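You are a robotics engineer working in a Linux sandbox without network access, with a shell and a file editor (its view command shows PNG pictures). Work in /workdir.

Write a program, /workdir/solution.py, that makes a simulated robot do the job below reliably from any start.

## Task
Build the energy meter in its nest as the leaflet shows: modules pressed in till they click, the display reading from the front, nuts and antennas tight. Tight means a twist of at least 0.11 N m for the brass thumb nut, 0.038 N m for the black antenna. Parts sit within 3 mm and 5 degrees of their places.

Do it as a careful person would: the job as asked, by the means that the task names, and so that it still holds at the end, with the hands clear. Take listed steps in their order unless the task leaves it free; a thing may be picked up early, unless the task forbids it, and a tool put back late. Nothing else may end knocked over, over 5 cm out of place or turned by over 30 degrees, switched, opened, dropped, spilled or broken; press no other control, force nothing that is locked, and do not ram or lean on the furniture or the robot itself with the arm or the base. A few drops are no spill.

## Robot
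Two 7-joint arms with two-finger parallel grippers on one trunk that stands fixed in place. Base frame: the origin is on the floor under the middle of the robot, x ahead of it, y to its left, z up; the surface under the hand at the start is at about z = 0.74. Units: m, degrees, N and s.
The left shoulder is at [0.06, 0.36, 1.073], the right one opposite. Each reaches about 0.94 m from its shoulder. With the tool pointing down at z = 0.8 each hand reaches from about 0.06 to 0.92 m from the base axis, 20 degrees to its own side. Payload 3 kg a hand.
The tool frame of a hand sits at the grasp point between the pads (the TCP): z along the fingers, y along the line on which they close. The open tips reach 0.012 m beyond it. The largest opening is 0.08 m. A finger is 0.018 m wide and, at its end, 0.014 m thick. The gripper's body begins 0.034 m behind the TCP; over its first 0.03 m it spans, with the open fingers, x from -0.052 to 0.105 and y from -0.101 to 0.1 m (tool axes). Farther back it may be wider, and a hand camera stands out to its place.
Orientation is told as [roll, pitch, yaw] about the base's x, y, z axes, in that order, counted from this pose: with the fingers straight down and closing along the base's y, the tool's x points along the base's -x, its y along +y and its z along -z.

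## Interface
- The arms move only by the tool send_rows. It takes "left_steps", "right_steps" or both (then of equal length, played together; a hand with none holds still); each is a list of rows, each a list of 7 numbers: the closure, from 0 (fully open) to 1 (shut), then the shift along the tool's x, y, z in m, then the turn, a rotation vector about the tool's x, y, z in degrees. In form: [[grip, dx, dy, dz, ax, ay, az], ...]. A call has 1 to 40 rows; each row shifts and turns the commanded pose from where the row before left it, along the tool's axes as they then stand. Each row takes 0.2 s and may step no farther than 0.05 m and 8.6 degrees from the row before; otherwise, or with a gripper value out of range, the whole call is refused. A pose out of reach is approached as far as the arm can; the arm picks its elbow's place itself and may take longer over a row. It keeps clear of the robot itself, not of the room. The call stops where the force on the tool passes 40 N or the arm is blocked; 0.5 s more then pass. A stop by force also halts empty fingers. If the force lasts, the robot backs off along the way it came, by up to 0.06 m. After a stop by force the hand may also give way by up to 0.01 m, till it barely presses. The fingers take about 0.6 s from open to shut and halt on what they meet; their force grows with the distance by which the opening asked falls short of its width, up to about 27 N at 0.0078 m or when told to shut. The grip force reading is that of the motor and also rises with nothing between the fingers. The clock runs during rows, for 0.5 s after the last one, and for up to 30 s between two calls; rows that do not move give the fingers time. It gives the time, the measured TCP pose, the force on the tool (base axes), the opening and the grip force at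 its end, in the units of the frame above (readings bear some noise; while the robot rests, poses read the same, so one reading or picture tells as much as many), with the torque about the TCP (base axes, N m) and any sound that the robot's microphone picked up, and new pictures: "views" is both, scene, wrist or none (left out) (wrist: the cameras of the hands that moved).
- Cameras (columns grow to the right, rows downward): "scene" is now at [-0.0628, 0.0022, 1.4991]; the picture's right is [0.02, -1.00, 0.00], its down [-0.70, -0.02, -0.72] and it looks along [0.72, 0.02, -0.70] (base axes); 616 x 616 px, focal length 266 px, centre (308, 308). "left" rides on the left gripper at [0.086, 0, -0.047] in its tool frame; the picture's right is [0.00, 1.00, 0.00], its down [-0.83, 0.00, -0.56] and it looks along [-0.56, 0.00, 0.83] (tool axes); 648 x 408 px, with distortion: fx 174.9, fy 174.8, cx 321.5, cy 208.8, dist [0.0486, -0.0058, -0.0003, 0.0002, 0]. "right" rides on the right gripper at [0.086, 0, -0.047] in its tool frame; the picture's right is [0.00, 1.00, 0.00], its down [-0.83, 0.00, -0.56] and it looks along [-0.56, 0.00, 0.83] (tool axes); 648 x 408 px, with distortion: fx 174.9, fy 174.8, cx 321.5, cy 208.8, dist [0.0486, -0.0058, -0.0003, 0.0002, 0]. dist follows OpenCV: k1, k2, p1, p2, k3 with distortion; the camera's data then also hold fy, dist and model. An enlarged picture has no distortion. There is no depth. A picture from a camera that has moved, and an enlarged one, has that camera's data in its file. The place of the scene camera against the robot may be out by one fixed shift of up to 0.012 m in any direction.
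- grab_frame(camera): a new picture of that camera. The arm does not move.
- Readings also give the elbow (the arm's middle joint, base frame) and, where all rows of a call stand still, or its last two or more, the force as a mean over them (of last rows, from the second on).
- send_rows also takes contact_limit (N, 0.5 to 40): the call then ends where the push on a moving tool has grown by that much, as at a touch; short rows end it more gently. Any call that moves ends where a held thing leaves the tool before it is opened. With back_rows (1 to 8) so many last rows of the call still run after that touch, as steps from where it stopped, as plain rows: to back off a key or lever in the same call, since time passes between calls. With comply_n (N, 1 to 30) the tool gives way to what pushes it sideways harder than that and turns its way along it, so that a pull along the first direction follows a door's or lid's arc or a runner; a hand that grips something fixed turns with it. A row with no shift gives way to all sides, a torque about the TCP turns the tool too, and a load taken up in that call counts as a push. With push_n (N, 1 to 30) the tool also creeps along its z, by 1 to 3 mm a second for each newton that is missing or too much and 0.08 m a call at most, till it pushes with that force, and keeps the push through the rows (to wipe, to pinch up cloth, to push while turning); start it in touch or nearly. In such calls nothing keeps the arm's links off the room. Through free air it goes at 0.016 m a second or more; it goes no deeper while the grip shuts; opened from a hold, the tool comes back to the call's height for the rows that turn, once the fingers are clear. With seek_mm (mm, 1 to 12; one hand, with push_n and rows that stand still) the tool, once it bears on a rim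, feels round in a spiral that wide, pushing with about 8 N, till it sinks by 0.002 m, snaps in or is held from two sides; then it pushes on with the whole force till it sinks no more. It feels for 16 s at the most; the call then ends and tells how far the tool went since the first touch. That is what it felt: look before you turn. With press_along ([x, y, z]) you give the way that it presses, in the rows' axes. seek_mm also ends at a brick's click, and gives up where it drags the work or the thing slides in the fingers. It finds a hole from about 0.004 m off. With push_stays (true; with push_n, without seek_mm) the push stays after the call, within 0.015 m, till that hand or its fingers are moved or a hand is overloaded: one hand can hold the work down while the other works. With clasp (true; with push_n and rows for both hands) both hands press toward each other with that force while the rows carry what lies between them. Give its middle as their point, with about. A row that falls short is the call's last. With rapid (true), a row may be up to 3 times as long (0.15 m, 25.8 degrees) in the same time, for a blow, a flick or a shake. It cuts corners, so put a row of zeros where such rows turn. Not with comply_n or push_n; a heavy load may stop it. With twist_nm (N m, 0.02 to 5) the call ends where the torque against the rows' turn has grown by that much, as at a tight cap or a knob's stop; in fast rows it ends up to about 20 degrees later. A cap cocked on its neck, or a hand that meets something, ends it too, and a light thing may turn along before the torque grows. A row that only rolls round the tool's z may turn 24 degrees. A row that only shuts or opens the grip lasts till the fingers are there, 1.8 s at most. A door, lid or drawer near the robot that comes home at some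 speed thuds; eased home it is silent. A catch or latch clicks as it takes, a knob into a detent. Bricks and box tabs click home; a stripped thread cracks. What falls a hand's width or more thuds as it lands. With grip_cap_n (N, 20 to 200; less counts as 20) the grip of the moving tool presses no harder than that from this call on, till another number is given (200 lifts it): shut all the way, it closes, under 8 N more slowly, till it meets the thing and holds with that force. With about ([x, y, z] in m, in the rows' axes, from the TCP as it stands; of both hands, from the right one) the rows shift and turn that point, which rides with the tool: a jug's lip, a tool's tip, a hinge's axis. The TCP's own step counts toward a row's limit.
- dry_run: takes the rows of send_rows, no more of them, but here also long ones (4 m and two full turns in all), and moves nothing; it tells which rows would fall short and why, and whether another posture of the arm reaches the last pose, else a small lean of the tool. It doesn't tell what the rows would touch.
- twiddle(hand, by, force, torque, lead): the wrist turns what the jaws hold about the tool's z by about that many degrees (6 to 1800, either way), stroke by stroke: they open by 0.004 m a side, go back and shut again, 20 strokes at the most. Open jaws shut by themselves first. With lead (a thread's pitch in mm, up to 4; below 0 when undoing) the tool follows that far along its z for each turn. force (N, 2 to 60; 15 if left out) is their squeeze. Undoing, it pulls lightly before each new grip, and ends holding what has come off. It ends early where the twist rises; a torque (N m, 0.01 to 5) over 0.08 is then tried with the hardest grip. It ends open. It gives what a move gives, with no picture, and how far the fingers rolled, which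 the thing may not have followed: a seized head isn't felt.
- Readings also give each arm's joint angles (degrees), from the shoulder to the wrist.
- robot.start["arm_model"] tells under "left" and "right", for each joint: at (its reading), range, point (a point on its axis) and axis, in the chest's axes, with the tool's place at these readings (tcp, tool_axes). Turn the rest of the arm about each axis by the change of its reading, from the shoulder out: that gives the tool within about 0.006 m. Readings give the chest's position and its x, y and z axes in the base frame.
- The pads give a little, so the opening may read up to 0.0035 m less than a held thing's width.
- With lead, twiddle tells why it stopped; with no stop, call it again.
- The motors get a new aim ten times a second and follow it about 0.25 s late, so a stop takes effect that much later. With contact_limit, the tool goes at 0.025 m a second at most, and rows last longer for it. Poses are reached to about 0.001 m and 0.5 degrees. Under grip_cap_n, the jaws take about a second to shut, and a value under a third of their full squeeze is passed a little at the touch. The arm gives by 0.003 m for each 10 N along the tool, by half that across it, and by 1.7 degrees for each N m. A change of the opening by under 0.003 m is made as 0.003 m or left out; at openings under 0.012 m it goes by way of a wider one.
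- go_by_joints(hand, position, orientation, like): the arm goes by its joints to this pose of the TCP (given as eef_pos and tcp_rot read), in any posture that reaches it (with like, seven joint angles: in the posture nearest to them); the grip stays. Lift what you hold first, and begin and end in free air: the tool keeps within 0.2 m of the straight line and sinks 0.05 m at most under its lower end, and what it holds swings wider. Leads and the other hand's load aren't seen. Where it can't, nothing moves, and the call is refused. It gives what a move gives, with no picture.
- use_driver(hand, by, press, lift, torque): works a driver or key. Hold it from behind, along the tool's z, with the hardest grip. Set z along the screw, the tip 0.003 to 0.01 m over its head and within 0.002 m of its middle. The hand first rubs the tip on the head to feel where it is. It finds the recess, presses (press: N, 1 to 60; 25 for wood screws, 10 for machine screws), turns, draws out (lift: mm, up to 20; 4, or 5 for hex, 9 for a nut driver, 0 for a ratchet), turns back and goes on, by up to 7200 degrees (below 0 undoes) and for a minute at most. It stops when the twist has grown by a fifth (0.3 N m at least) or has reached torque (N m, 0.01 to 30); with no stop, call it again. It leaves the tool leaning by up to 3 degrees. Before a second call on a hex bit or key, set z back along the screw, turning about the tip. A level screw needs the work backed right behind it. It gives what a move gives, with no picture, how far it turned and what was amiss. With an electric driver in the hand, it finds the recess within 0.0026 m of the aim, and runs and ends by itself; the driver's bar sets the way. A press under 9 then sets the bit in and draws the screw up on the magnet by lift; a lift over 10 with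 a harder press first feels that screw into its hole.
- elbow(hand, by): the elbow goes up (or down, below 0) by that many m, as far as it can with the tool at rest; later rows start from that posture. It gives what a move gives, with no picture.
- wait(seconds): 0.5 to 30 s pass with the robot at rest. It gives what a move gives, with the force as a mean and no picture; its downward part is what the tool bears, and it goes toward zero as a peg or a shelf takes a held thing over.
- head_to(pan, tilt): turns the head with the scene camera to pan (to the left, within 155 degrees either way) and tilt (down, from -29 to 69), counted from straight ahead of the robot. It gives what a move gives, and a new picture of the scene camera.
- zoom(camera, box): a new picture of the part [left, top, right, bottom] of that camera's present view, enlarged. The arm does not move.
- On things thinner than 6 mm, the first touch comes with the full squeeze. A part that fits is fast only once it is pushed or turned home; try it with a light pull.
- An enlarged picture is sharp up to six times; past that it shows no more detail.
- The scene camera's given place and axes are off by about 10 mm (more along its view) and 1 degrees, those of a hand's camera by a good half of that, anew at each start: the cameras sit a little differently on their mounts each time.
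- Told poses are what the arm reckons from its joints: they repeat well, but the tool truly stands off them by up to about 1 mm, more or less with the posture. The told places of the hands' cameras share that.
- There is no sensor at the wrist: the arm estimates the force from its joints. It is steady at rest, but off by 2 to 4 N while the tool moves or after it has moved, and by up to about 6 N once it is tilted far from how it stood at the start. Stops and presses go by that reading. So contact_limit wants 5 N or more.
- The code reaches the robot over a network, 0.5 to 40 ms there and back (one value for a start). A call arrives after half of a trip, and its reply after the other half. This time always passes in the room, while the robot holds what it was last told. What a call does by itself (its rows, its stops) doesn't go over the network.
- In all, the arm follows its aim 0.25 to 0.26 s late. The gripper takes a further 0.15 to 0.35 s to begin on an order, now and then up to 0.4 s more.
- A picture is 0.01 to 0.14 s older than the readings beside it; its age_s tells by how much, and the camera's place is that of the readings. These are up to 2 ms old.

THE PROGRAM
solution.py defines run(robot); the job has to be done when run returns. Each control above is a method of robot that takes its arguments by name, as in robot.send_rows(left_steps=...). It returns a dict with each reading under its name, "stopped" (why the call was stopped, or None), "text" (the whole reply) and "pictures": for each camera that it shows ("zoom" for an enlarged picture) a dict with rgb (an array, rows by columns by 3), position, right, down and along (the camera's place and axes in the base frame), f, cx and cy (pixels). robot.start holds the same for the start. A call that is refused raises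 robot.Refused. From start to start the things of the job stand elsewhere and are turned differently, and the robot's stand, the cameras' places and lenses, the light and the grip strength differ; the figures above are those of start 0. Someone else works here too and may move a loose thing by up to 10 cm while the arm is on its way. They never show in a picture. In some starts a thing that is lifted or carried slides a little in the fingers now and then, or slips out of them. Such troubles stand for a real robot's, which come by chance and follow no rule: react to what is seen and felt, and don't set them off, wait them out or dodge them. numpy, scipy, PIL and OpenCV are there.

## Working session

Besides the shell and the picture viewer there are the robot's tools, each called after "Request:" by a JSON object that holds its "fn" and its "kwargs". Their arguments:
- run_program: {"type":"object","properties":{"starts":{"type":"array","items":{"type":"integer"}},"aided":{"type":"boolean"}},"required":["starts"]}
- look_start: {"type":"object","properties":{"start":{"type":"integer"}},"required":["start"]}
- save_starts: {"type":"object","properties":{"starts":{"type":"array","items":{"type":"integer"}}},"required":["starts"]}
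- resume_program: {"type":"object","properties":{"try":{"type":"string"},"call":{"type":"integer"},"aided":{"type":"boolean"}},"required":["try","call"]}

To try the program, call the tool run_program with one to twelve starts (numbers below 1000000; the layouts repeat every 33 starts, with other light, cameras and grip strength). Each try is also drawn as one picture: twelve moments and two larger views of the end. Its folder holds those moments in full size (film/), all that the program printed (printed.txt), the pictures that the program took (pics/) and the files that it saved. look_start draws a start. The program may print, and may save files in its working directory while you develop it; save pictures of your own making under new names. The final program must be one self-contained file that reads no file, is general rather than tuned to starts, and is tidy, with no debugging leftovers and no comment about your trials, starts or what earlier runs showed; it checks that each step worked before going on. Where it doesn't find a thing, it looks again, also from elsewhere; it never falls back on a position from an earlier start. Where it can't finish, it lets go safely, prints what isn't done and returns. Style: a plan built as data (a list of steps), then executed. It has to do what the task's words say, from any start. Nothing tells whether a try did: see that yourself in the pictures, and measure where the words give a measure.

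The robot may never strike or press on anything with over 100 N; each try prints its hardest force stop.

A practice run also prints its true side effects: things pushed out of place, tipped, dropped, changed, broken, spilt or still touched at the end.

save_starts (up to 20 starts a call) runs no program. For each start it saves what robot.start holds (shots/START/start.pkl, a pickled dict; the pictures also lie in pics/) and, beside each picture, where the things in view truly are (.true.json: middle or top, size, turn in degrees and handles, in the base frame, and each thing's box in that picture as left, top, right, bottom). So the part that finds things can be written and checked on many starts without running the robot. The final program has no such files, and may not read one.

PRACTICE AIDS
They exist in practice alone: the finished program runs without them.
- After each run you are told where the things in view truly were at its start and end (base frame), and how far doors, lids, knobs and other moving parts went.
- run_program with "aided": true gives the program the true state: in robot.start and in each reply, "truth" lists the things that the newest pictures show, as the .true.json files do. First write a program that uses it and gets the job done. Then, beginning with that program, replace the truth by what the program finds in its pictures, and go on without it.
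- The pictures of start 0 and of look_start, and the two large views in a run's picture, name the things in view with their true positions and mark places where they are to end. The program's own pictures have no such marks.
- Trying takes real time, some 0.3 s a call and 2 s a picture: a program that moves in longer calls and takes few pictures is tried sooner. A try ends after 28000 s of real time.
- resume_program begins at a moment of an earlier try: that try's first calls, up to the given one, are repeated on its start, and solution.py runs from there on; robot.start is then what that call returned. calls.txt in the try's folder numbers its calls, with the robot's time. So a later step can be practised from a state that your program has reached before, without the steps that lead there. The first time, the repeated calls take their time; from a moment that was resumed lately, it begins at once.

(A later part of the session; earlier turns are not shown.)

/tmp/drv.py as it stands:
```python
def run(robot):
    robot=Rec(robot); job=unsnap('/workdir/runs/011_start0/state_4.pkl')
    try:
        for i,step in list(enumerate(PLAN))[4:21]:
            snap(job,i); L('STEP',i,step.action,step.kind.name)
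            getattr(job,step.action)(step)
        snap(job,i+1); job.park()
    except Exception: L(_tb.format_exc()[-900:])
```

Request:
{"fn": "run_program", "kwargs": {"starts": [0,3,5,13]}}

```text
start 0: the program ran to its end; ended at 189 s after 124 calls; force stops 0; side effects: none; picture: runs/014_start0/film.png
truly, at the start (base frame, m): green power board middle [0.735, 0.22, 0.765], turned -90.0 degrees; purple logic board middle [0.599, 0.212, 0.76], turned 33.0 degrees; white meter cover middle [0.505, 0.0, 0.753], turned 59.0 degrees; cream spacer middle [0.473, -0.211, 0.752], turned -94.0 degrees; cream spacer middle [0.835, -0.285, 0.752], turned 55.0 degrees; cream spacer middle [0.674, -0.352, 0.76], turned -150.0 degrees; cream spacer middle [0.714, -0.331, 0.76], turned -146.0 degrees; black supply module middle [0.747, -0.175, 0.756], turned -90.0 degrees; blue transformer middle [0.781, 0.034, 0.755], turned 16.0 degrees; blue transformer middle [0.545, -0.375, 0.749], turned -119.0 degrees; blue transformer middle [0.635, -0.286, 0.755], turned 115.0 degrees; display module middle [0.674, -0.176, 0.754], turned -54.0 degrees; brown radio module middle [0.68, -0.265, 0.754], turned -90.0 degrees; brass thumb nut middle [0.56, -0.165, 0.754], turned -90.0 degrees; brass thumb nut middle [0.56, -0.217, 0.754], turned -90.0 degrees; brass thumb nut middle [0.56, -0.269, 0.754], turned -90.0 degrees
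truly, at the end (base frame, m): green power board middle [0.735, 0.22, 0.765], turned -90.0 degrees; purple logic board middle [0.599, 0.212, 0.76], turned 33.0 degrees; white meter cover middle [0.505, 0.0, 0.753], turned 59.0 degrees; cream spacer middle [0.473, -0.211, 0.752], turned -94.0 degrees; cream spacer middle [0.835, -0.285, 0.752], turned 55.0 degrees; cream spacer middle [0.674, -0.352, 0.76], turned -150.0 degrees; cream spacer middle [0.714, -0.331, 0.76], turned -146.0 degrees; black supply module middle [0.747, -0.175, 0.756], turned -90.0 degrees; blue transformer middle [0.781, 0.034, 0.755], turned 16.0 degrees; blue transformer middle [0.545, -0.375, 0.749], turned -119.0 degrees; blue transformer middle [0.635, -0.286, 0.755], turned 115.0 degrees; display module middle [0.674, -0.176, 0.754], turned -54.0 degrees; brown radio module middle [0.68, -0.265, 0.754], turned -90.0 degrees; brass thumb nut middle [0.56, -0.165, 0.754], turned -90.0 degrees; brass thumb nut middle [0.56, -0.217, 0.754], turned -90.0 degrees; brass thumb nut middle [0.56, -0.269, 0.754], turned -90.0 degrees

start 3: the program ran to its end; ended at 182 s after 115 calls; force stops 0; side effects: none; picture: runs/014_start3/film.png
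truly, at the start (base frame, m): green power board middle [0.736, 0.371, 0.765], turned -93.0 degrees; purple logic board middle [0.647, 0.32, 0.763], turned -90.0 degrees; white meter cover middle [0.515, 0.207, 0.753], turned 139.0 degrees; cream spacer middle [0.835, -0.201, 0.752], turned -120.0 degrees; cream spacer middle [0.396, -0.195, 0.752], turned -133.0 degrees; cream spacer middle [0.817, -0.244, 0.752], turned 87.0 degrees; cream spacer middle [0.65, -0.258, 0.76], turned -71.0 degrees; black supply module middle [0.747, -0.075, 0.756], turned -90.0 degrees; blue transformer middle [0.594, -0.133, 0.755], turned 104.0 degrees; blue transformer middle [0.634, -0.214, 0.755], turned -177.0 degrees; blue transformer middle [0.782, -0.196, 0.755], turned 10.0 degrees; display module middle [0.68, -0.095, 0.754], turned -90.0 degrees; brown radio module middle [0.691, -0.179, 0.754], turned 162.0 degrees; brass thumb nut middle [0.56, -0.065, 0.754], turned -90.0 degrees; brass thumb nut middle [0.56, -0.117, 0.754], turned -90.0 degrees; brass thumb nut middle [0.56, -0.169, 0.754], turned -90.0 degrees
truly, at the end (base frame, m): green power board middle [0.736, 0.371, 0.765], turned -93.0 degrees; purple logic board middle [0.647, 0.32, 0.763], turned -90.0 degrees; white meter cover middle [0.515, 0.207, 0.753], turned 139.0 degrees; cream spacer middle [0.835, -0.201, 0.752], turned -120.0 degrees; cream spacer middle [0.396, -0.195, 0.752], turned -133.0 degrees; cream spacer middle [0.817, -0.244, 0.752], turned 87.0 degrees; cream spacer middle [0.65, -0.258, 0.76], turned -71.0 degrees; black supply module middle [0.747, -0.075, 0.756], turned -90.0 degrees; blue transformer middle [0.594, -0.133, 0.755], turned 104.0 degrees; blue transformer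 middle [0.634, -0.214, 0.755], turned -177.0 degrees; blue transformer middle [0.782, -0.196, 0.755], turned 10.0 degrees; display module middle [0.68, -0.095, 0.754], turned -90.0 degrees; brown radio module middle [0.691, -0.179, 0.754], turned 162.0 degrees; brass thumb nut middle [0.56, -0.065, 0.754], turned -90.0 degrees; brass thumb nut middle [0.56, -0.117, 0.754], turned -90.0 degrees; brass thumb nut middle [0.56, -0.169, 0.754], turned -90.0 degrees

start 5: the program ran to its end; ended at 190 s after 124 calls; force stops 0; side effects: none; picture: runs/014_start5/film.png
truly, at the start (base frame, m): green power board middle [0.735, 0.27, 0.765], turned -90.0 degrees; purple logic board middle [0.647, 0.27, 0.763], turned -90.0 degrees; white meter cover middle [0.469, 0.239, 0.753], turned 38.0 degrees; cream spacer middle [0.76, -0.044, 0.76], turned -87.0 degrees; cream spacer middle [0.737, -0.214, 0.76], turned -91.0 degrees; cream spacer middle [0.741, -0.171, 0.76], turned 127.0 degrees; cream spacer middle [0.65, -0.238, 0.76], turned -96.0 degrees; black supply module middle [0.748, -0.106, 0.756], turned 9.0 degrees; blue transformer middle [0.797, -0.043, 0.751], turned 0.0 degrees; blue transformer middle [0.872, -0.229, 0.747], turned 85.0 degrees; blue transformer middle [0.8, -0.127, 0.747], turned 172.0 degrees; display module middle [0.68, -0.145, 0.754], turned -90.0 degrees; brown radio module middle [0.68, -0.215, 0.754], turned -90.0 degrees; brass thumb nut middle [0.56, -0.115, 0.754], turned -90.0 degrees; brass thumb nut middle [0.56, -0.167, 0.754], turned -90.0 degrees; brass thumb nut middle [0.56, -0.219, 0.754], turned -90.0 degrees
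truly, at the end (base frame, m): green power board middle [0.735, 0.27, 0.765], turned -90.0 degrees; purple logic board middle [0.647, 0.27, 0.763], turned -90.0 degrees; white meter cover middle [0.469, 0.239, 0.753], turned 38.0 degrees; cream spacer middle [0.76, -0.044, 0.76], turned -87.0 degrees; cream spacer middle [0.737, -0.214, 0.76], turned -91.0 degrees; cream spacer middle [0.741, -0.171, 0.76], turned 127.0 degrees; cream spacer middle [0.65, -0.238, 0.76], turned -96.0 degrees; black supply module middle [0.748, -0.106, 0.756], turned 9.0 degrees; blue transformer middle [0.797, -0.043, 0.751], turned 0.0 degrees; blue transformer middle [0.872, -0.229, 0.747], turned 85.0 degrees; blue transformer middle [0.8, -0.127, 0.747], turned 172.0 degrees; display module middle [0.68, -0.145, 0.754], turned -90.0 degrees; brown radio module middle [0.68, -0.215, 0.754], turned -90.0 degrees; brass thumb nut middle [0.56, -0.115, 0.754], turned -90.0 degrees; brass thumb nut middle [0.56, -0.167, 0.754], turned -90.0 degrees; brass thumb nut middle [0.56, -0.219, 0.754], turned -90.0 degrees

start 13: the program ran to its end; ended at 186 s after 118 calls; force stops 0; side effects: none; picture: runs/014_start13/film.png
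truly, at the start (base frame, m): green power board middle [0.739, 0.19, 0.765], turned -154.0 degrees; purple logic board middle [0.56, 0.178, 0.752], turned 94.0 degrees; white meter cover middle [0.537, -0.045, 0.753], turned 152.0 degrees; cream spacer middle [0.715, -0.393, 0.76], turned 125.0 degrees; cream spacer middle [0.432, -0.311, 0.752], turned -32.0 degrees; cream spacer middle [0.805, -0.422, 0.746], turned 0.0 degrees; cream spacer middle [0.821, -0.371, 0.76], turned -66.0 degrees; black supply module middle [0.797, -0.225, 0.756], turned -90.0 degrees; blue transformer middle [0.8, -0.143, 0.755], turned -77.0 degrees; blue transformer middle [0.938, -0.277, 0.747], turned 43.0 degrees; blue transformer middle [0.848, -0.314, 0.75], turned -14.0 degrees; display module middle [0.73, -0.245, 0.754], turned -90.0 degrees; brown radio module middle [0.72, -0.306, 0.754], turned 85.0 degrees; brass thumb nut middle [0.61, -0.215, 0.754], turned -90.0 degrees; brass thumb nut middle [0.61, -0.267, 0.754], turned -90.0 degrees; brass thumb nut middle [0.61, -0.319, 0.754], turned -90.0 degrees
truly, at the end (base frame, m): green power board middle [0.739, 0.19, 0.765], turned -154.0 degrees; purple logic board middle [0.56, 0.178, 0.752], turned 94.0 degrees; white meter cover middle [0.537, -0.045, 0.753], turned 152.0 degrees; cream spacer middle [0.715, -0.393, 0.76], turned 125.0 degrees; cream spacer middle [0.432, -0.311, 0.752], turned -32.0 degrees; cream spacer middle [0.805, -0.422, 0.746], turned 0.0 degrees; cream spacer middle [0.821, -0.371, 0.76], turned -66.0 degrees; black supply module middle [0.797, -0.225, 0.756], turned -90.0 degrees; blue transformer middle [0.8, -0.143, 0.755], turned -77.0 degrees; blue transformer middle [0.848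, -0.314, 0.75], turned -14.0 degrees; display module middle [0.73, -0.245, 0.754], turned -90.0 degrees; brown radio module middle [0.72, -0.306, 0.754], turned 85.0 degrees; brass thumb nut middle [0.61, -0.215, 0.754], turned -90.0 degrees; brass thumb nut middle [0.61, -0.267, 0.754], turned -90.0 degrees; brass thumb nut middle [0.61, -0.319, 0.754], turned -90.0 degrees; brass thumb nut middle [0.61, -0.371, 0.754], turned -90.0 degrees
```

```bash
cd /workdir/dev; ls -la . src; wc -l src/*.py; ls /workdir/runs | tail -30; nproc; free -g
```

```text
.:
total 236
drwxr-xr-x 3 agent agent  4096 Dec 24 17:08 .
drwxr-xr-x 7 agent agent  4096 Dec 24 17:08 ..
-rw-r--r-- 1 agent agent  1614 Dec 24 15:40 ba.py
-rw-r--r-- 1 agent agent   889 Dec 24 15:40 ba0.pkl
-rw-r--r-- 1 agent agent  1685 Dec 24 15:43 ba2.py
-rw-r--r-- 1 agent agent   889 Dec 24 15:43 ba_tmp.pkl
-rw-r--r-- 1 agent agent  2457 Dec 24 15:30 base0.py
-rwxr-xr-x 1 agent agent   279 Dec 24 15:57 build.sh
-rw-r--r-- 1 agent agent   977 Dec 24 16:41 calls.py
-rw-r--r-- 1 agent agent   882 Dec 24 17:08 d_cal.py
-rw-r--r-- 1 agent agent  3053 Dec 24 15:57 d_collect.py
-rw-r--r-- 1 agent agent   380 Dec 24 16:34 d_first.py
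-rw-r--r-- 1 agent agent   933 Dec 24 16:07 d_reach.py
-rw-r--r-- 1 agent agent   339 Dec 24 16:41 d_res.py
-rw-r--r-- 1 agent agent  1547 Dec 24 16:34 dv.py
-rw-r--r-- 1 agent agent  3869 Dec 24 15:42 ef.py
-rw-r--r-- 1 agent agent   366 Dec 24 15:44 fq.pkl
-rw-r--r-- 1 agent agent  1794 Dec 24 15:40 geo.py
-rw-r--r-- 1 agent agent  1071 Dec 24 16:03 lay.py
-rw-r--r-- 1 agent agent 71269 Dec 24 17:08 lib.py
-rw-r--r-- 1 agent agent  1181 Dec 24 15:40 m1.py
-rw-r--r-- 1 agent agent   355 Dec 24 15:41 m2.py
-rw-r--r-- 1 agent agent   599 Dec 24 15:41 m3.py
-rw-r--r-- 1 agent agent  1967 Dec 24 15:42 m4.py
-rw-r--r-- 1 agent agent   940 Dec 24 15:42 m5.py
-rw-r--r-- 1 agent agent   813 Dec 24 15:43 m6.py
-rw-r--r-- 1 agent agent  1024 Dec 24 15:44 m7.py
-rw-r--r-- 1 agent agent  1068 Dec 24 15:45 m8.py
-rw-r--r-- 1 agent agent   837 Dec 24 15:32 mont.py
-rw-r--r-- 1 agent agent  1622 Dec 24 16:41 ov.py
-rwxr-xr-x 1 agent agent    83 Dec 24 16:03 p
-rw-r--r-- 1 agent agent  5364 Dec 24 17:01 rec.py
-rwxr-xr-x 1 agent agent   251 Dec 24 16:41 res.sh
drwxr-xr-x 2 agent agent  4096 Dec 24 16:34 src
-rw-r--r-- 1 agent agent  1657 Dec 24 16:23 t_close.py
-rw-r--r-- 1 agent agent  1087 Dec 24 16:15 t_col.py
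-rw-r--r-- 1 agent agent   488 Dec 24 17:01 t_loc.py
-rw-r--r-- 1 agent agent   765 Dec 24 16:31 t_mark.py
-rw-r--r-- 1 agent agent  2418 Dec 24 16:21 t_plan.py
-rw-r--r-- 1 agent agent  1432 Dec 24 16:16 t_survey.py

src:
total 100
drwxr-xr-x 2 agent agent  4096 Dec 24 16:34 .
drwxr-xr-x 3 agent agent  4096 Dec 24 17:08 ..
-rw-r--r-- 1 agent agent  2366 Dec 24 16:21 10_frames.py
-rw-r--r-- 1 agent agent  1937 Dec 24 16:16 15_solids.py
-rw-r--r-- 1 agent agent 10774 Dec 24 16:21 20_pictures.py
-rw-r--r-- 1 agent agent 10926 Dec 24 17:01 30_arm.py
-rw-r--r-- 1 agent agent  8733 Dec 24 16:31 40_parts.py
-rw-r--r-- 1 agent agent  1675 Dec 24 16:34 45_bench.py
-rw-r--r-- 1 agent agent  9577 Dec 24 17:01 50_finding.py
-rw-r--r-- 1 agent agent  8312 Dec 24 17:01 60_planning.py
-rw-r--r-- 1 agent agent  9060 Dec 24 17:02 70_workplace.py
-rw-r--r-- 1 agent agent  7909 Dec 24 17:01 80_job.py
   91 src/10_frames.py
   41 src/15_solids.py
  224 src/20_pictures.py
  216 src/30_arm.py
  167 src/40_parts.py
   36 src/45_bench.py
  183 src/50_finding.py
  151 src/60_planning.py
  186 src/70_workplace.py
  180 src/80_job.py
 1475 total
001_start0
003_start0
004_start0
005_start0
006_start0
007_start0
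008_start0
008_start8
009_start0
010_start0
010_start8
011_start0
012_start0
013_start0
014_start0
014_start13
014_start3
014_start5
2
               total        used        free      shared  buff/cache   available
Mem:               3           0           3           0           0           3
Swap:              0           0           0
```

```bash
cd /workdir/dev; cat build.sh p res.sh; cat src/0*.py src/10_frames.py src/15_solids.py src/20_pictures.py
```

```text
#!/bin/bash
# usage: build.sh [driver.py]  -> /workdir/solution.py and dev/lib.py
cd /workdir/dev; cat src/*.py > lib.py
if [ -n "$1" ]; then cat lib.py rec.py "$1" > ../solution.py; else cp lib.py ../solution.py; fi
python3 -m py_compile ../solution.py && rm -rf ../__pycache__
#!/bin/bash
cd /workdir/dev; PYTHONPATH=$PYTHONPATH:/workdir/dev exec python3 "$@"
#!/bin/bash
# res.sh RUN I J [driver]: build a program that resumes at step I of RUN and stops before J
cd /workdir/dev; sed "s/@RUN@/$1/; s/@I@/$2/g; s/@J@/$3/" ${4:-d_res.py} > /tmp/drv.py; ./build.sh /tmp/drv.py; grep "SNAP $2 " ../runs/$1/log.txt
import itertools
from dataclasses import dataclass, field, replace
from functools import cache, cached_property

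import cv2
import numpy as np
from scipy import ndimage
from scipy.spatial.transform import Rotation


class Trouble(Exception):
    """A step did not go as planned; it may be tried again."""


# ---------------------------------------------------------------- frames

def shift(x=0.0, y=0.0, z=0.0):
    pose = np.eye(4)
    pose[:3, 3] = x, y, z
    return pose


def spin(vector):
    """The turn about a rotation vector given in degrees."""
    pose = np.eye(4)
    pose[:3, :3] = cv2.Rodrigues(np.radians(np.asarray(vector, float)))[0]
    return pose


def turn(axis, degrees):
    return spin(np.eye(3)["xyz".index(axis)] * degrees)


def inv(pose):
    out = np.eye(4)
    out[:3, :3] = pose[:3, :3].T
    out[:3, 3] = -pose[:3, :3].T @ pose[:3, 3]
    return out


def apply(pose, points):
    return np.asarray(points, float) @ pose[:3, :3].T + pose[:3, 3]


def unit(vector):
    return vector / (np.linalg.norm(vector, axis=-1, keepdims=True) + 1e-12)


def wrap(degrees, period=360.0):
    return (degrees + period / 2) % period - period / 2


def rotvec(pose):
    return np.degrees(Rotation.from_matrix(pose[:3, :3]).as_rotvec())


def apart(a, b):
    """Distance and angle between two poses."""
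    return np.linalg.norm(a[:3, 3] - b[:3, 3]), np.linalg.norm(rotvec(inv(a) @ b))


def angle(u, v):
    return np.degrees(np.arccos(np.clip(unit(np.asarray(u, float)) @ unit(np.asarray(v, float)), -1, 1)))


def heading(pose):
    return np.degrees(np.arctan2(pose[1, 0], pose[0, 0]))


def nudged(pose, x, axes=np.eye(4)):
    """The pose shifted by x[:3] and turned about its origin by x[3:], both along the given axes."""
    out = spin(axes[:3, :3] @ x[3:6]) @ pose
    out[:3, 3] = pose[:3, 3] + axes[:3, :3] @ x[:3]
    return out


UP = np.array([0.0, 0.0, 1.0])
DOWN = np.diag([-1.0, 1.0, -1.0, 1.0])


def tool_pose(at, yaw=0.0, pitch=0.0, roll=0.0):
    """A pose of the tool; a positive pitch lifts its camera side."""
    return shift(*at) @ turn("z", yaw) @ DOWN @ turn("y", pitch) @ turn("x", roll)


def tool_angles(pose):
    """Yaw, pitch and roll as tool_pose takes them."""
    yaw, pitch, roll = Rotation.from_matrix(DOWN[:3, :3] @ pose[:3, :3]).as_euler("ZYX", degrees=True)
    return np.array([-yaw, pitch, roll])


# ---------------------------------------------------------------- solids
# A box is a 4 x 4 matrix that maps the cube from -1 to 1 onto it; a solid is an array of boxes.

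FAR = 30.0


def box(x, y, z):
    """A box from its three ranges; a single number stands for as much to either side."""
    low, high = np.array([r if np.ndim(r) else (-r, r) for r in (x, y, z)], float).T
    return shift(*(low + high) / 2) @ np.diag([*(high - low) / 2, 1])


def corners(solid):
    cube = np.array(list(itertools.product((-1, 1), (-1, 1), (-1, 1), (1,))))
    return (np.reshape(solid, (-1, 4, 4)) @ cube.T).transpose(0, 2, 1).reshape(-1, 4)[:, :3]


def clearance(solids, obstacles):
    """For each of the solids, how far it stays from the obstacles at least; zero or less where they meet."""
    reach, extent = np.abs(solids[..., :3, :3]).sum(-1), np.abs(obstacles[:, :3, :3]).sum(-1)
    loose = (np.abs(solids[:, :, None, :3, 3] - obstacles[:, :3, 3]) - reach[:, :, None] - extent).max(-1)
    i, j, k = np.nonzero(loose < FAR)
    a, b = solids[i, j, :3], obstacles[k, :3]
    u, v = unit(a[..., :3].transpose(0, 2, 1)), unit(b[..., :3].transpose(0, 2, 1))
    axes = np.concatenate([u, v, unit(np.cross(u[:, :, None], v[:, None]).reshape(-1, 9, 3))], 1)
    gaps = np.abs(axes @ (a - b)[..., 3:])[..., 0] - np.abs(axes @ a[..., :3]).sum(-1) - np.abs(axes @ b[..., :3]).sum(-1)
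    out = np.full(len(solids), FAR)
    np.minimum.at(out, i, gaps.max(1, initial=-FAR))
    return out


def hidden(points, eye, solid):
    """Which of the points the solid hides from the eye."""
    into = np.linalg.inv(solid)[:, :3]
    start = (into @ np.r_[eye, 1])[:, :, None]
    way = into[..., :3] @ (points - eye).T + 1e-9
    a, b = (-1 - start) / way, (1 - start) / way
    enter, leave = np.minimum(a, b).max(1), np.maximum(a, b).min(1)
    return ((enter < leave) & (enter < 1 - 1 / np.linalg.norm(points - eye, axis=1)) & (leave > 0)).any(0)


# ---------------------------------------------------------------- edges of shapes
# Edges are arrays of samples; each row holds a point and the edge's direction there.

def line(a, b, count=10, margin=0.1):
    a, b = np.asarray(a, float), np.asarray(b, float)
    out = np.empty((count, 6))
    out[:, :3] = a + (b - a) * (margin + (1 - 2 * margin) * np.arange(count)[:, None] / (count - 1))
    out[:, 3:] = unit(b - a)
    return out


def arc(centre, radius, count=16, middle=0.0, half=np.pi):
    a = middle + half * ((np.arange(count) + 0.5) * 2 / count - 1)
    cos, sin, zero = np.cos(a), np.sin(a), 0 * a
    return np.array([radius * cos, radius * sin, zero, -sin, cos, zero]).T + [*centre, 0, 0, 0]


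def rim(centre, radius, eye, near, count=10, half=1.3):
    """The part of a level circle that lies toward the eye, or away from it."""
    toward = np.arctan2(eye[1] - centre[1], eye[0] - centre[0])
    return arc(centre, radius, count, toward + (0 if near else np.pi), half)


def flanks(centre, radius, low, high, eye, count=8):
    """The two outlines of an upright cylinder."""
    toward = np.arctan2(eye[1] - centre[1], eye[0] - centre[0])
    distance = np.hypot(eye[0] - centre[0], eye[1] - centre[1])
    if distance < 2 * radius:
        return np.empty((0, 6))
    feet = [(centre[0] + radius * np.cos(a), centre[1] + radius * np.sin(a))
            for a in toward + np.arccos(radius / distance) * np.array([-1, 1])]
    return np.vstack([line((*foot, low), (*foot, high), count) for foot in feet])


def oblong(centre, half_x, half_y, count=10, margin=0.12):
    ends = np.asarray(centre, float) + np.array([[-1, -1, 0], [1, -1, 0], [1, 1, 0], [-1, 1, 0]]) * [half_x, half_y, 0]
    return np.vstack([line(ends[i - 1], ends[i], count, margin) for i in range(4)])


def walls(centre, half, low, high, eye, inside=False, count=8):
    """The outline of four upright walls, seen from outside them or through their opening."""
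    out = []
    for axis, side in itertools.product((0, 1), (-1, 1)):
        facing = side * (eye[axis] - centre[axis]) > half[axis]
        middle = np.array([*centre, high if facing == inside else low], float)
        middle[axis] += side * half[axis]
        along = np.eye(3)[1 - axis] * half[1 - axis]
        out.append(line(middle - along, middle + along, count, 0.22))
    return np.vstack(out)


def block(centre, half, eye, rounding=0.5, count=8):
    """The outline of a block with rounded edges, and more sparsely the edges within that outline."""
    out, eye, half = [np.empty((0, 6))], eye - centre, np.asarray(half, float)
    for k, s, t in itertools.product(range(3), (-1, 1), (-1, 1)):
        i, j = (k + 1) % 3, (k + 2) % 3
        u, v = s * eye[i] - half[i], t * eye[j] - half[j]
        if max(u, v) > 0:
            inner = min(u, v) > 0
            outward = unit(np.array([1.0, 1.0]) if inner else np.abs([v, u]))
            ends = np.zeros((2, 3))
            ends[:, [i, j]] = (half[[i, j]] - rounding * (1 - outward)) * [s, t]
            ends[:, k] = -half[k], half[k]
            out.append(line(*(ends + centre), count // 2 if inner else count, 0.16))
    return np.vstack(out)


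def tube(radius, bore, half, eye, rounding=0.3):
    """The edges of an upright tube about the origin."""
    out = [flanks((0, 0), radius, -half, half, eye)]
    for side in (-1, 1):
        end = (0, 0, side * (half - rounding / 2))
        if side * eye[2] > half + 0.2 * np.hypot(*eye[:2]):
            out += [arc(end, radius - rounding / 2, 20), arc((0, 0, side * half), bore, 14)]
        elif np.hypot(*eye[:2]) > 2 * radius:
            out.append(rim(end, radius - rounding / 2, eye, near=True))
    return np.vstack(out)


def placed(pose, edges):
    return np.hstack([apply(pose, edges[:, :3]), edges[:, 3:] @ pose[:3, :3].T])


# ---------------------------------------------------------------- pictures

@dataclass
class View:
    """A picture with its camera's pose, the solid that may hide things in it, and the tool's pose for a hand's camera."""
    rgb: np.ndarray
    pose: np.ndarray
    f: float
    centre: np.ndarray
    screen: np.ndarray = field(default_factory=lambda: np.empty((0, 4, 4)))
    tool: np.ndarray = None

    @property
    def eye(self):
        return self.pose[:3, 3]

    @cached_property
    def tones(self):
        return cv2.GaussianBlur(np.sqrt(self.rgb * 255), (0, 0), 0.8)

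    def pixels(self, points):
        q = (np.asarray(points, float) - self.eye) @ self.pose[:3, :3]
        return self.centre + self.f * q[..., :2] / np.maximum(q[..., 2:], 1.0)

    def rays(self, pixels):
        flat = (np.asarray(pixels, float) - self.centre) / self.f
        return np.concatenate([flat, np.ones_like(flat[..., :1])], -1) @ self.pose[:3, :3].T

    def at_height(self, pixels, z):
        rays = self.rays(pixels)
        return self.eye + rays * ((z - self.eye[2]) / np.minimum(rays[..., 2], -1e-3))[..., None]

    def shows(self, points):
        pixels = self.pixels(points)
        inside = np.all((pixels >= 3) & (pixels < np.array(self.rgb.shape[1::-1]) - 4), axis=-1)
        return inside & ~hidden(points, self.eye, self.screen)

    def scale(self, point):
        """Pixels for each millimetre at a point."""
        return self.f / max((point - self.eye) @ self.pose[:3, 2], 20.0)

    def aimed_at(self, point, half, grain):
        """The picture as a camera in the same place would take it of the point: half mm round it, grain mm to a pixel."""
        along = unit(point - self.eye)
        right = unit(np.cross(self.pose[:3, 1], along))
        pose = self.pose.copy()
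        pose[:3, :3] = np.array([right, np.cross(along, right), along]).T
        size = int(half / grain)
        out = View(None, pose, np.linalg.norm(point - self.eye) / grain, np.full(2, float(size)), self.screen, self.tool)
        grid = np.stack(np.meshgrid(*2 * [np.arange(2 * size + 1)]), -1)
        shrink = self.scale(point) * grain
        rgb = cv2.GaussianBlur(self.rgb, (0, 0), 0.4 * shrink) if shrink > 2 else self.rgb
        out.rgb = sample(rgb, self.pixels(self.eye + 100 * out.rays(grid)))
        return out


def sample(image, pixels):
    grid = np.asarray(pixels, np.float32)
    count = grid.size // 2
    rows = np.resize(grid, (count // 256 + 1, 256, 2))
    values = cv2.remap(image, rows, None, cv2.INTER_LINEAR, borderMode=cv2.BORDER_REPLICATE)
    return values.reshape(rows.size // 2, -1)[:count].reshape(grid.shape[:-1] + image.shape[2:])


def edge_normals(view, edges):
    pixels = view.pixels(edges[:, :3])
    along = unit(view.pixels(edges[:, :3] + 0.01 * edges[:, 3:]) - pixels)
    return pixels, along[:, ::-1] * [1, -1]


def edge_maps(view, bins=8):
    """For each direction, how clearly an edge runs across it at each pixel or right beside it, from 0 to 1."""
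    dx, dy = (cv2.Sobel(view.tones, -1, *order, scale=1 / 8) for order in ((1, 0), (0, 1)))
    xx, xy, yy = (dx * dx).sum(2), (dx * dy).sum(2), (dy * dy).sum(2)
    energy = xx + yy + 1e-6
    strength = energy / (energy + 0.02 + 4 * np.median(energy))
    return np.array([cv2.GaussianBlur(strength * ((np.cos(a) ** 2 * xx + np.sin(2 * a) * xy + np.sin(a) ** 2 * yy) / energy) ** 4,
                                      (0, 0), 0.5) for a in np.arange(bins) * np.pi / bins], np.float32)


def edge_support(view, candidates, blur=3.0):
    """For each set of edges, how strongly the blurred picture's edges run along it."""
    tones = cv2.GaussianBlur(view.tones, (0, 0), blur)
    pixels, normals = edge_normals(view, candidates.reshape(-1, 6))
    slope = np.linalg.norm(sample(tones, pixels + blur * normals) - sample(tones, pixels - blur * normals), axis=1)
    return np.minimum(slope, 3.0).reshape(candidates.shape[:2]).mean(1)


def find_edges(tones, pixels, normals, reach):
    """How far along its normal each sample finds an edge in the picture, and whether it does."""
    steps = np.arange(-np.ceil(reach) - 1, np.ceil(reach) + 1.01, 0.5)
    across = pixels[:, None] + steps[None, :, None] * normals[:, None]
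    beside = normals[:, None, ::-1] * [-1.5, 1.5]
    profile = sum(sample(tones, across + k * beside) for k in (-1, 0, 1)) / 3
    slope = np.linalg.norm(profile[:, 2:] - profile[:, :-2], axis=2)
    steps = steps[2:-2]
    peak = (slope[:, 1:-1] >= slope[:, 2:]) & (slope[:, 1:-1] > slope[:, :-2])
    score = peak * np.minimum(slope[:, 1:-1], 1.0 + 0.3 * slope[:, 1:-1]) * np.exp(-(steps / reach) ** 2)
    best, row = score.argmax(1), np.arange(len(score))
    a, b, c = (slope[row, best + k] for k in range(3))
    return steps[best] + 0.25 * (a - c) / np.minimum(a - 2 * b + c, -1e-6), score.max(1) > 0.1


@dataclass
class Fit:
    """A pose, and the share of its edges that the pictures bear out."""
    pose: np.ndarray
    share: float


def fit_pose(views, edges_in, prior, spread, reaches, axes=np.eye(4), start=None):
    """Fit a thing's pose so that its edges lie on the edges in the pictures.

    edges_in(view, pose) gives the edges in the thing's own frame. spread says how far the pose may be from
    the prior, in mm and degrees along the axes; reaches says how far, in mm, each round looks for the edges.
    """
    spread, pose, frame = np.asarray(spread, float), prior if start is None else start, axes[:3, :3]
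    for reach in reaches:
        rows, looked = [], 0
        for view in views:
            edges = placed(pose, edges_in(view, pose))
            window = float(np.clip(reach * view.scale(edges[:, :3].mean(0)), 1.5, 30))
            edges = edges[view.shows(edges[:, :3])]
            points, (pixels, normals) = edges[:, :3], edge_normals(view, edges)
            offsets, found = find_edges(view.tones, pixels, normals, window)
            push = np.stack([((view.pixels(points + 1e-3 * e) - pixels) * normals).sum(1) / 1e-3 for e in np.eye(3)], 1)
            twist = np.radians(np.cross(points - pose[:3, 3], push))
            rows.append(np.c_[push @ frame, twist @ frame, offsets, np.full(len(points), window)][found])
            looked += len(points)
        slope, miss, window = np.split(np.vstack(rows), [6, 7], axis=1)
        miss, window, step = miss[:, 0], window[:, 0], np.zeros(6)
        off = np.r_[(pose[:3, 3] - prior[:3, 3]) @ frame, rotvec(pose @ inv(prior)) @ frame]
        for narrowing in np.geomspace(0.6, 0.25, 6):
            width = narrowing * window
            weight = 1 / (1 + ((miss - slope @ step) / width) ** 2) ** 2 / np.maximum(1.0, width) ** 2 / 4
            normal = slope.T @ (slope * weight[:, None]) + np.diag(spread ** -2)
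            step = np.linalg.solve(normal, slope.T @ (weight * miss) - off / spread ** 2)
        pose = nudged(pose, step, axes)
    return Fit(pose, np.sum(np.abs(miss - slope @ step) < 0.6 * window) / max(looked, 16))

cat: 'src/0*.py': No such file or directory
```

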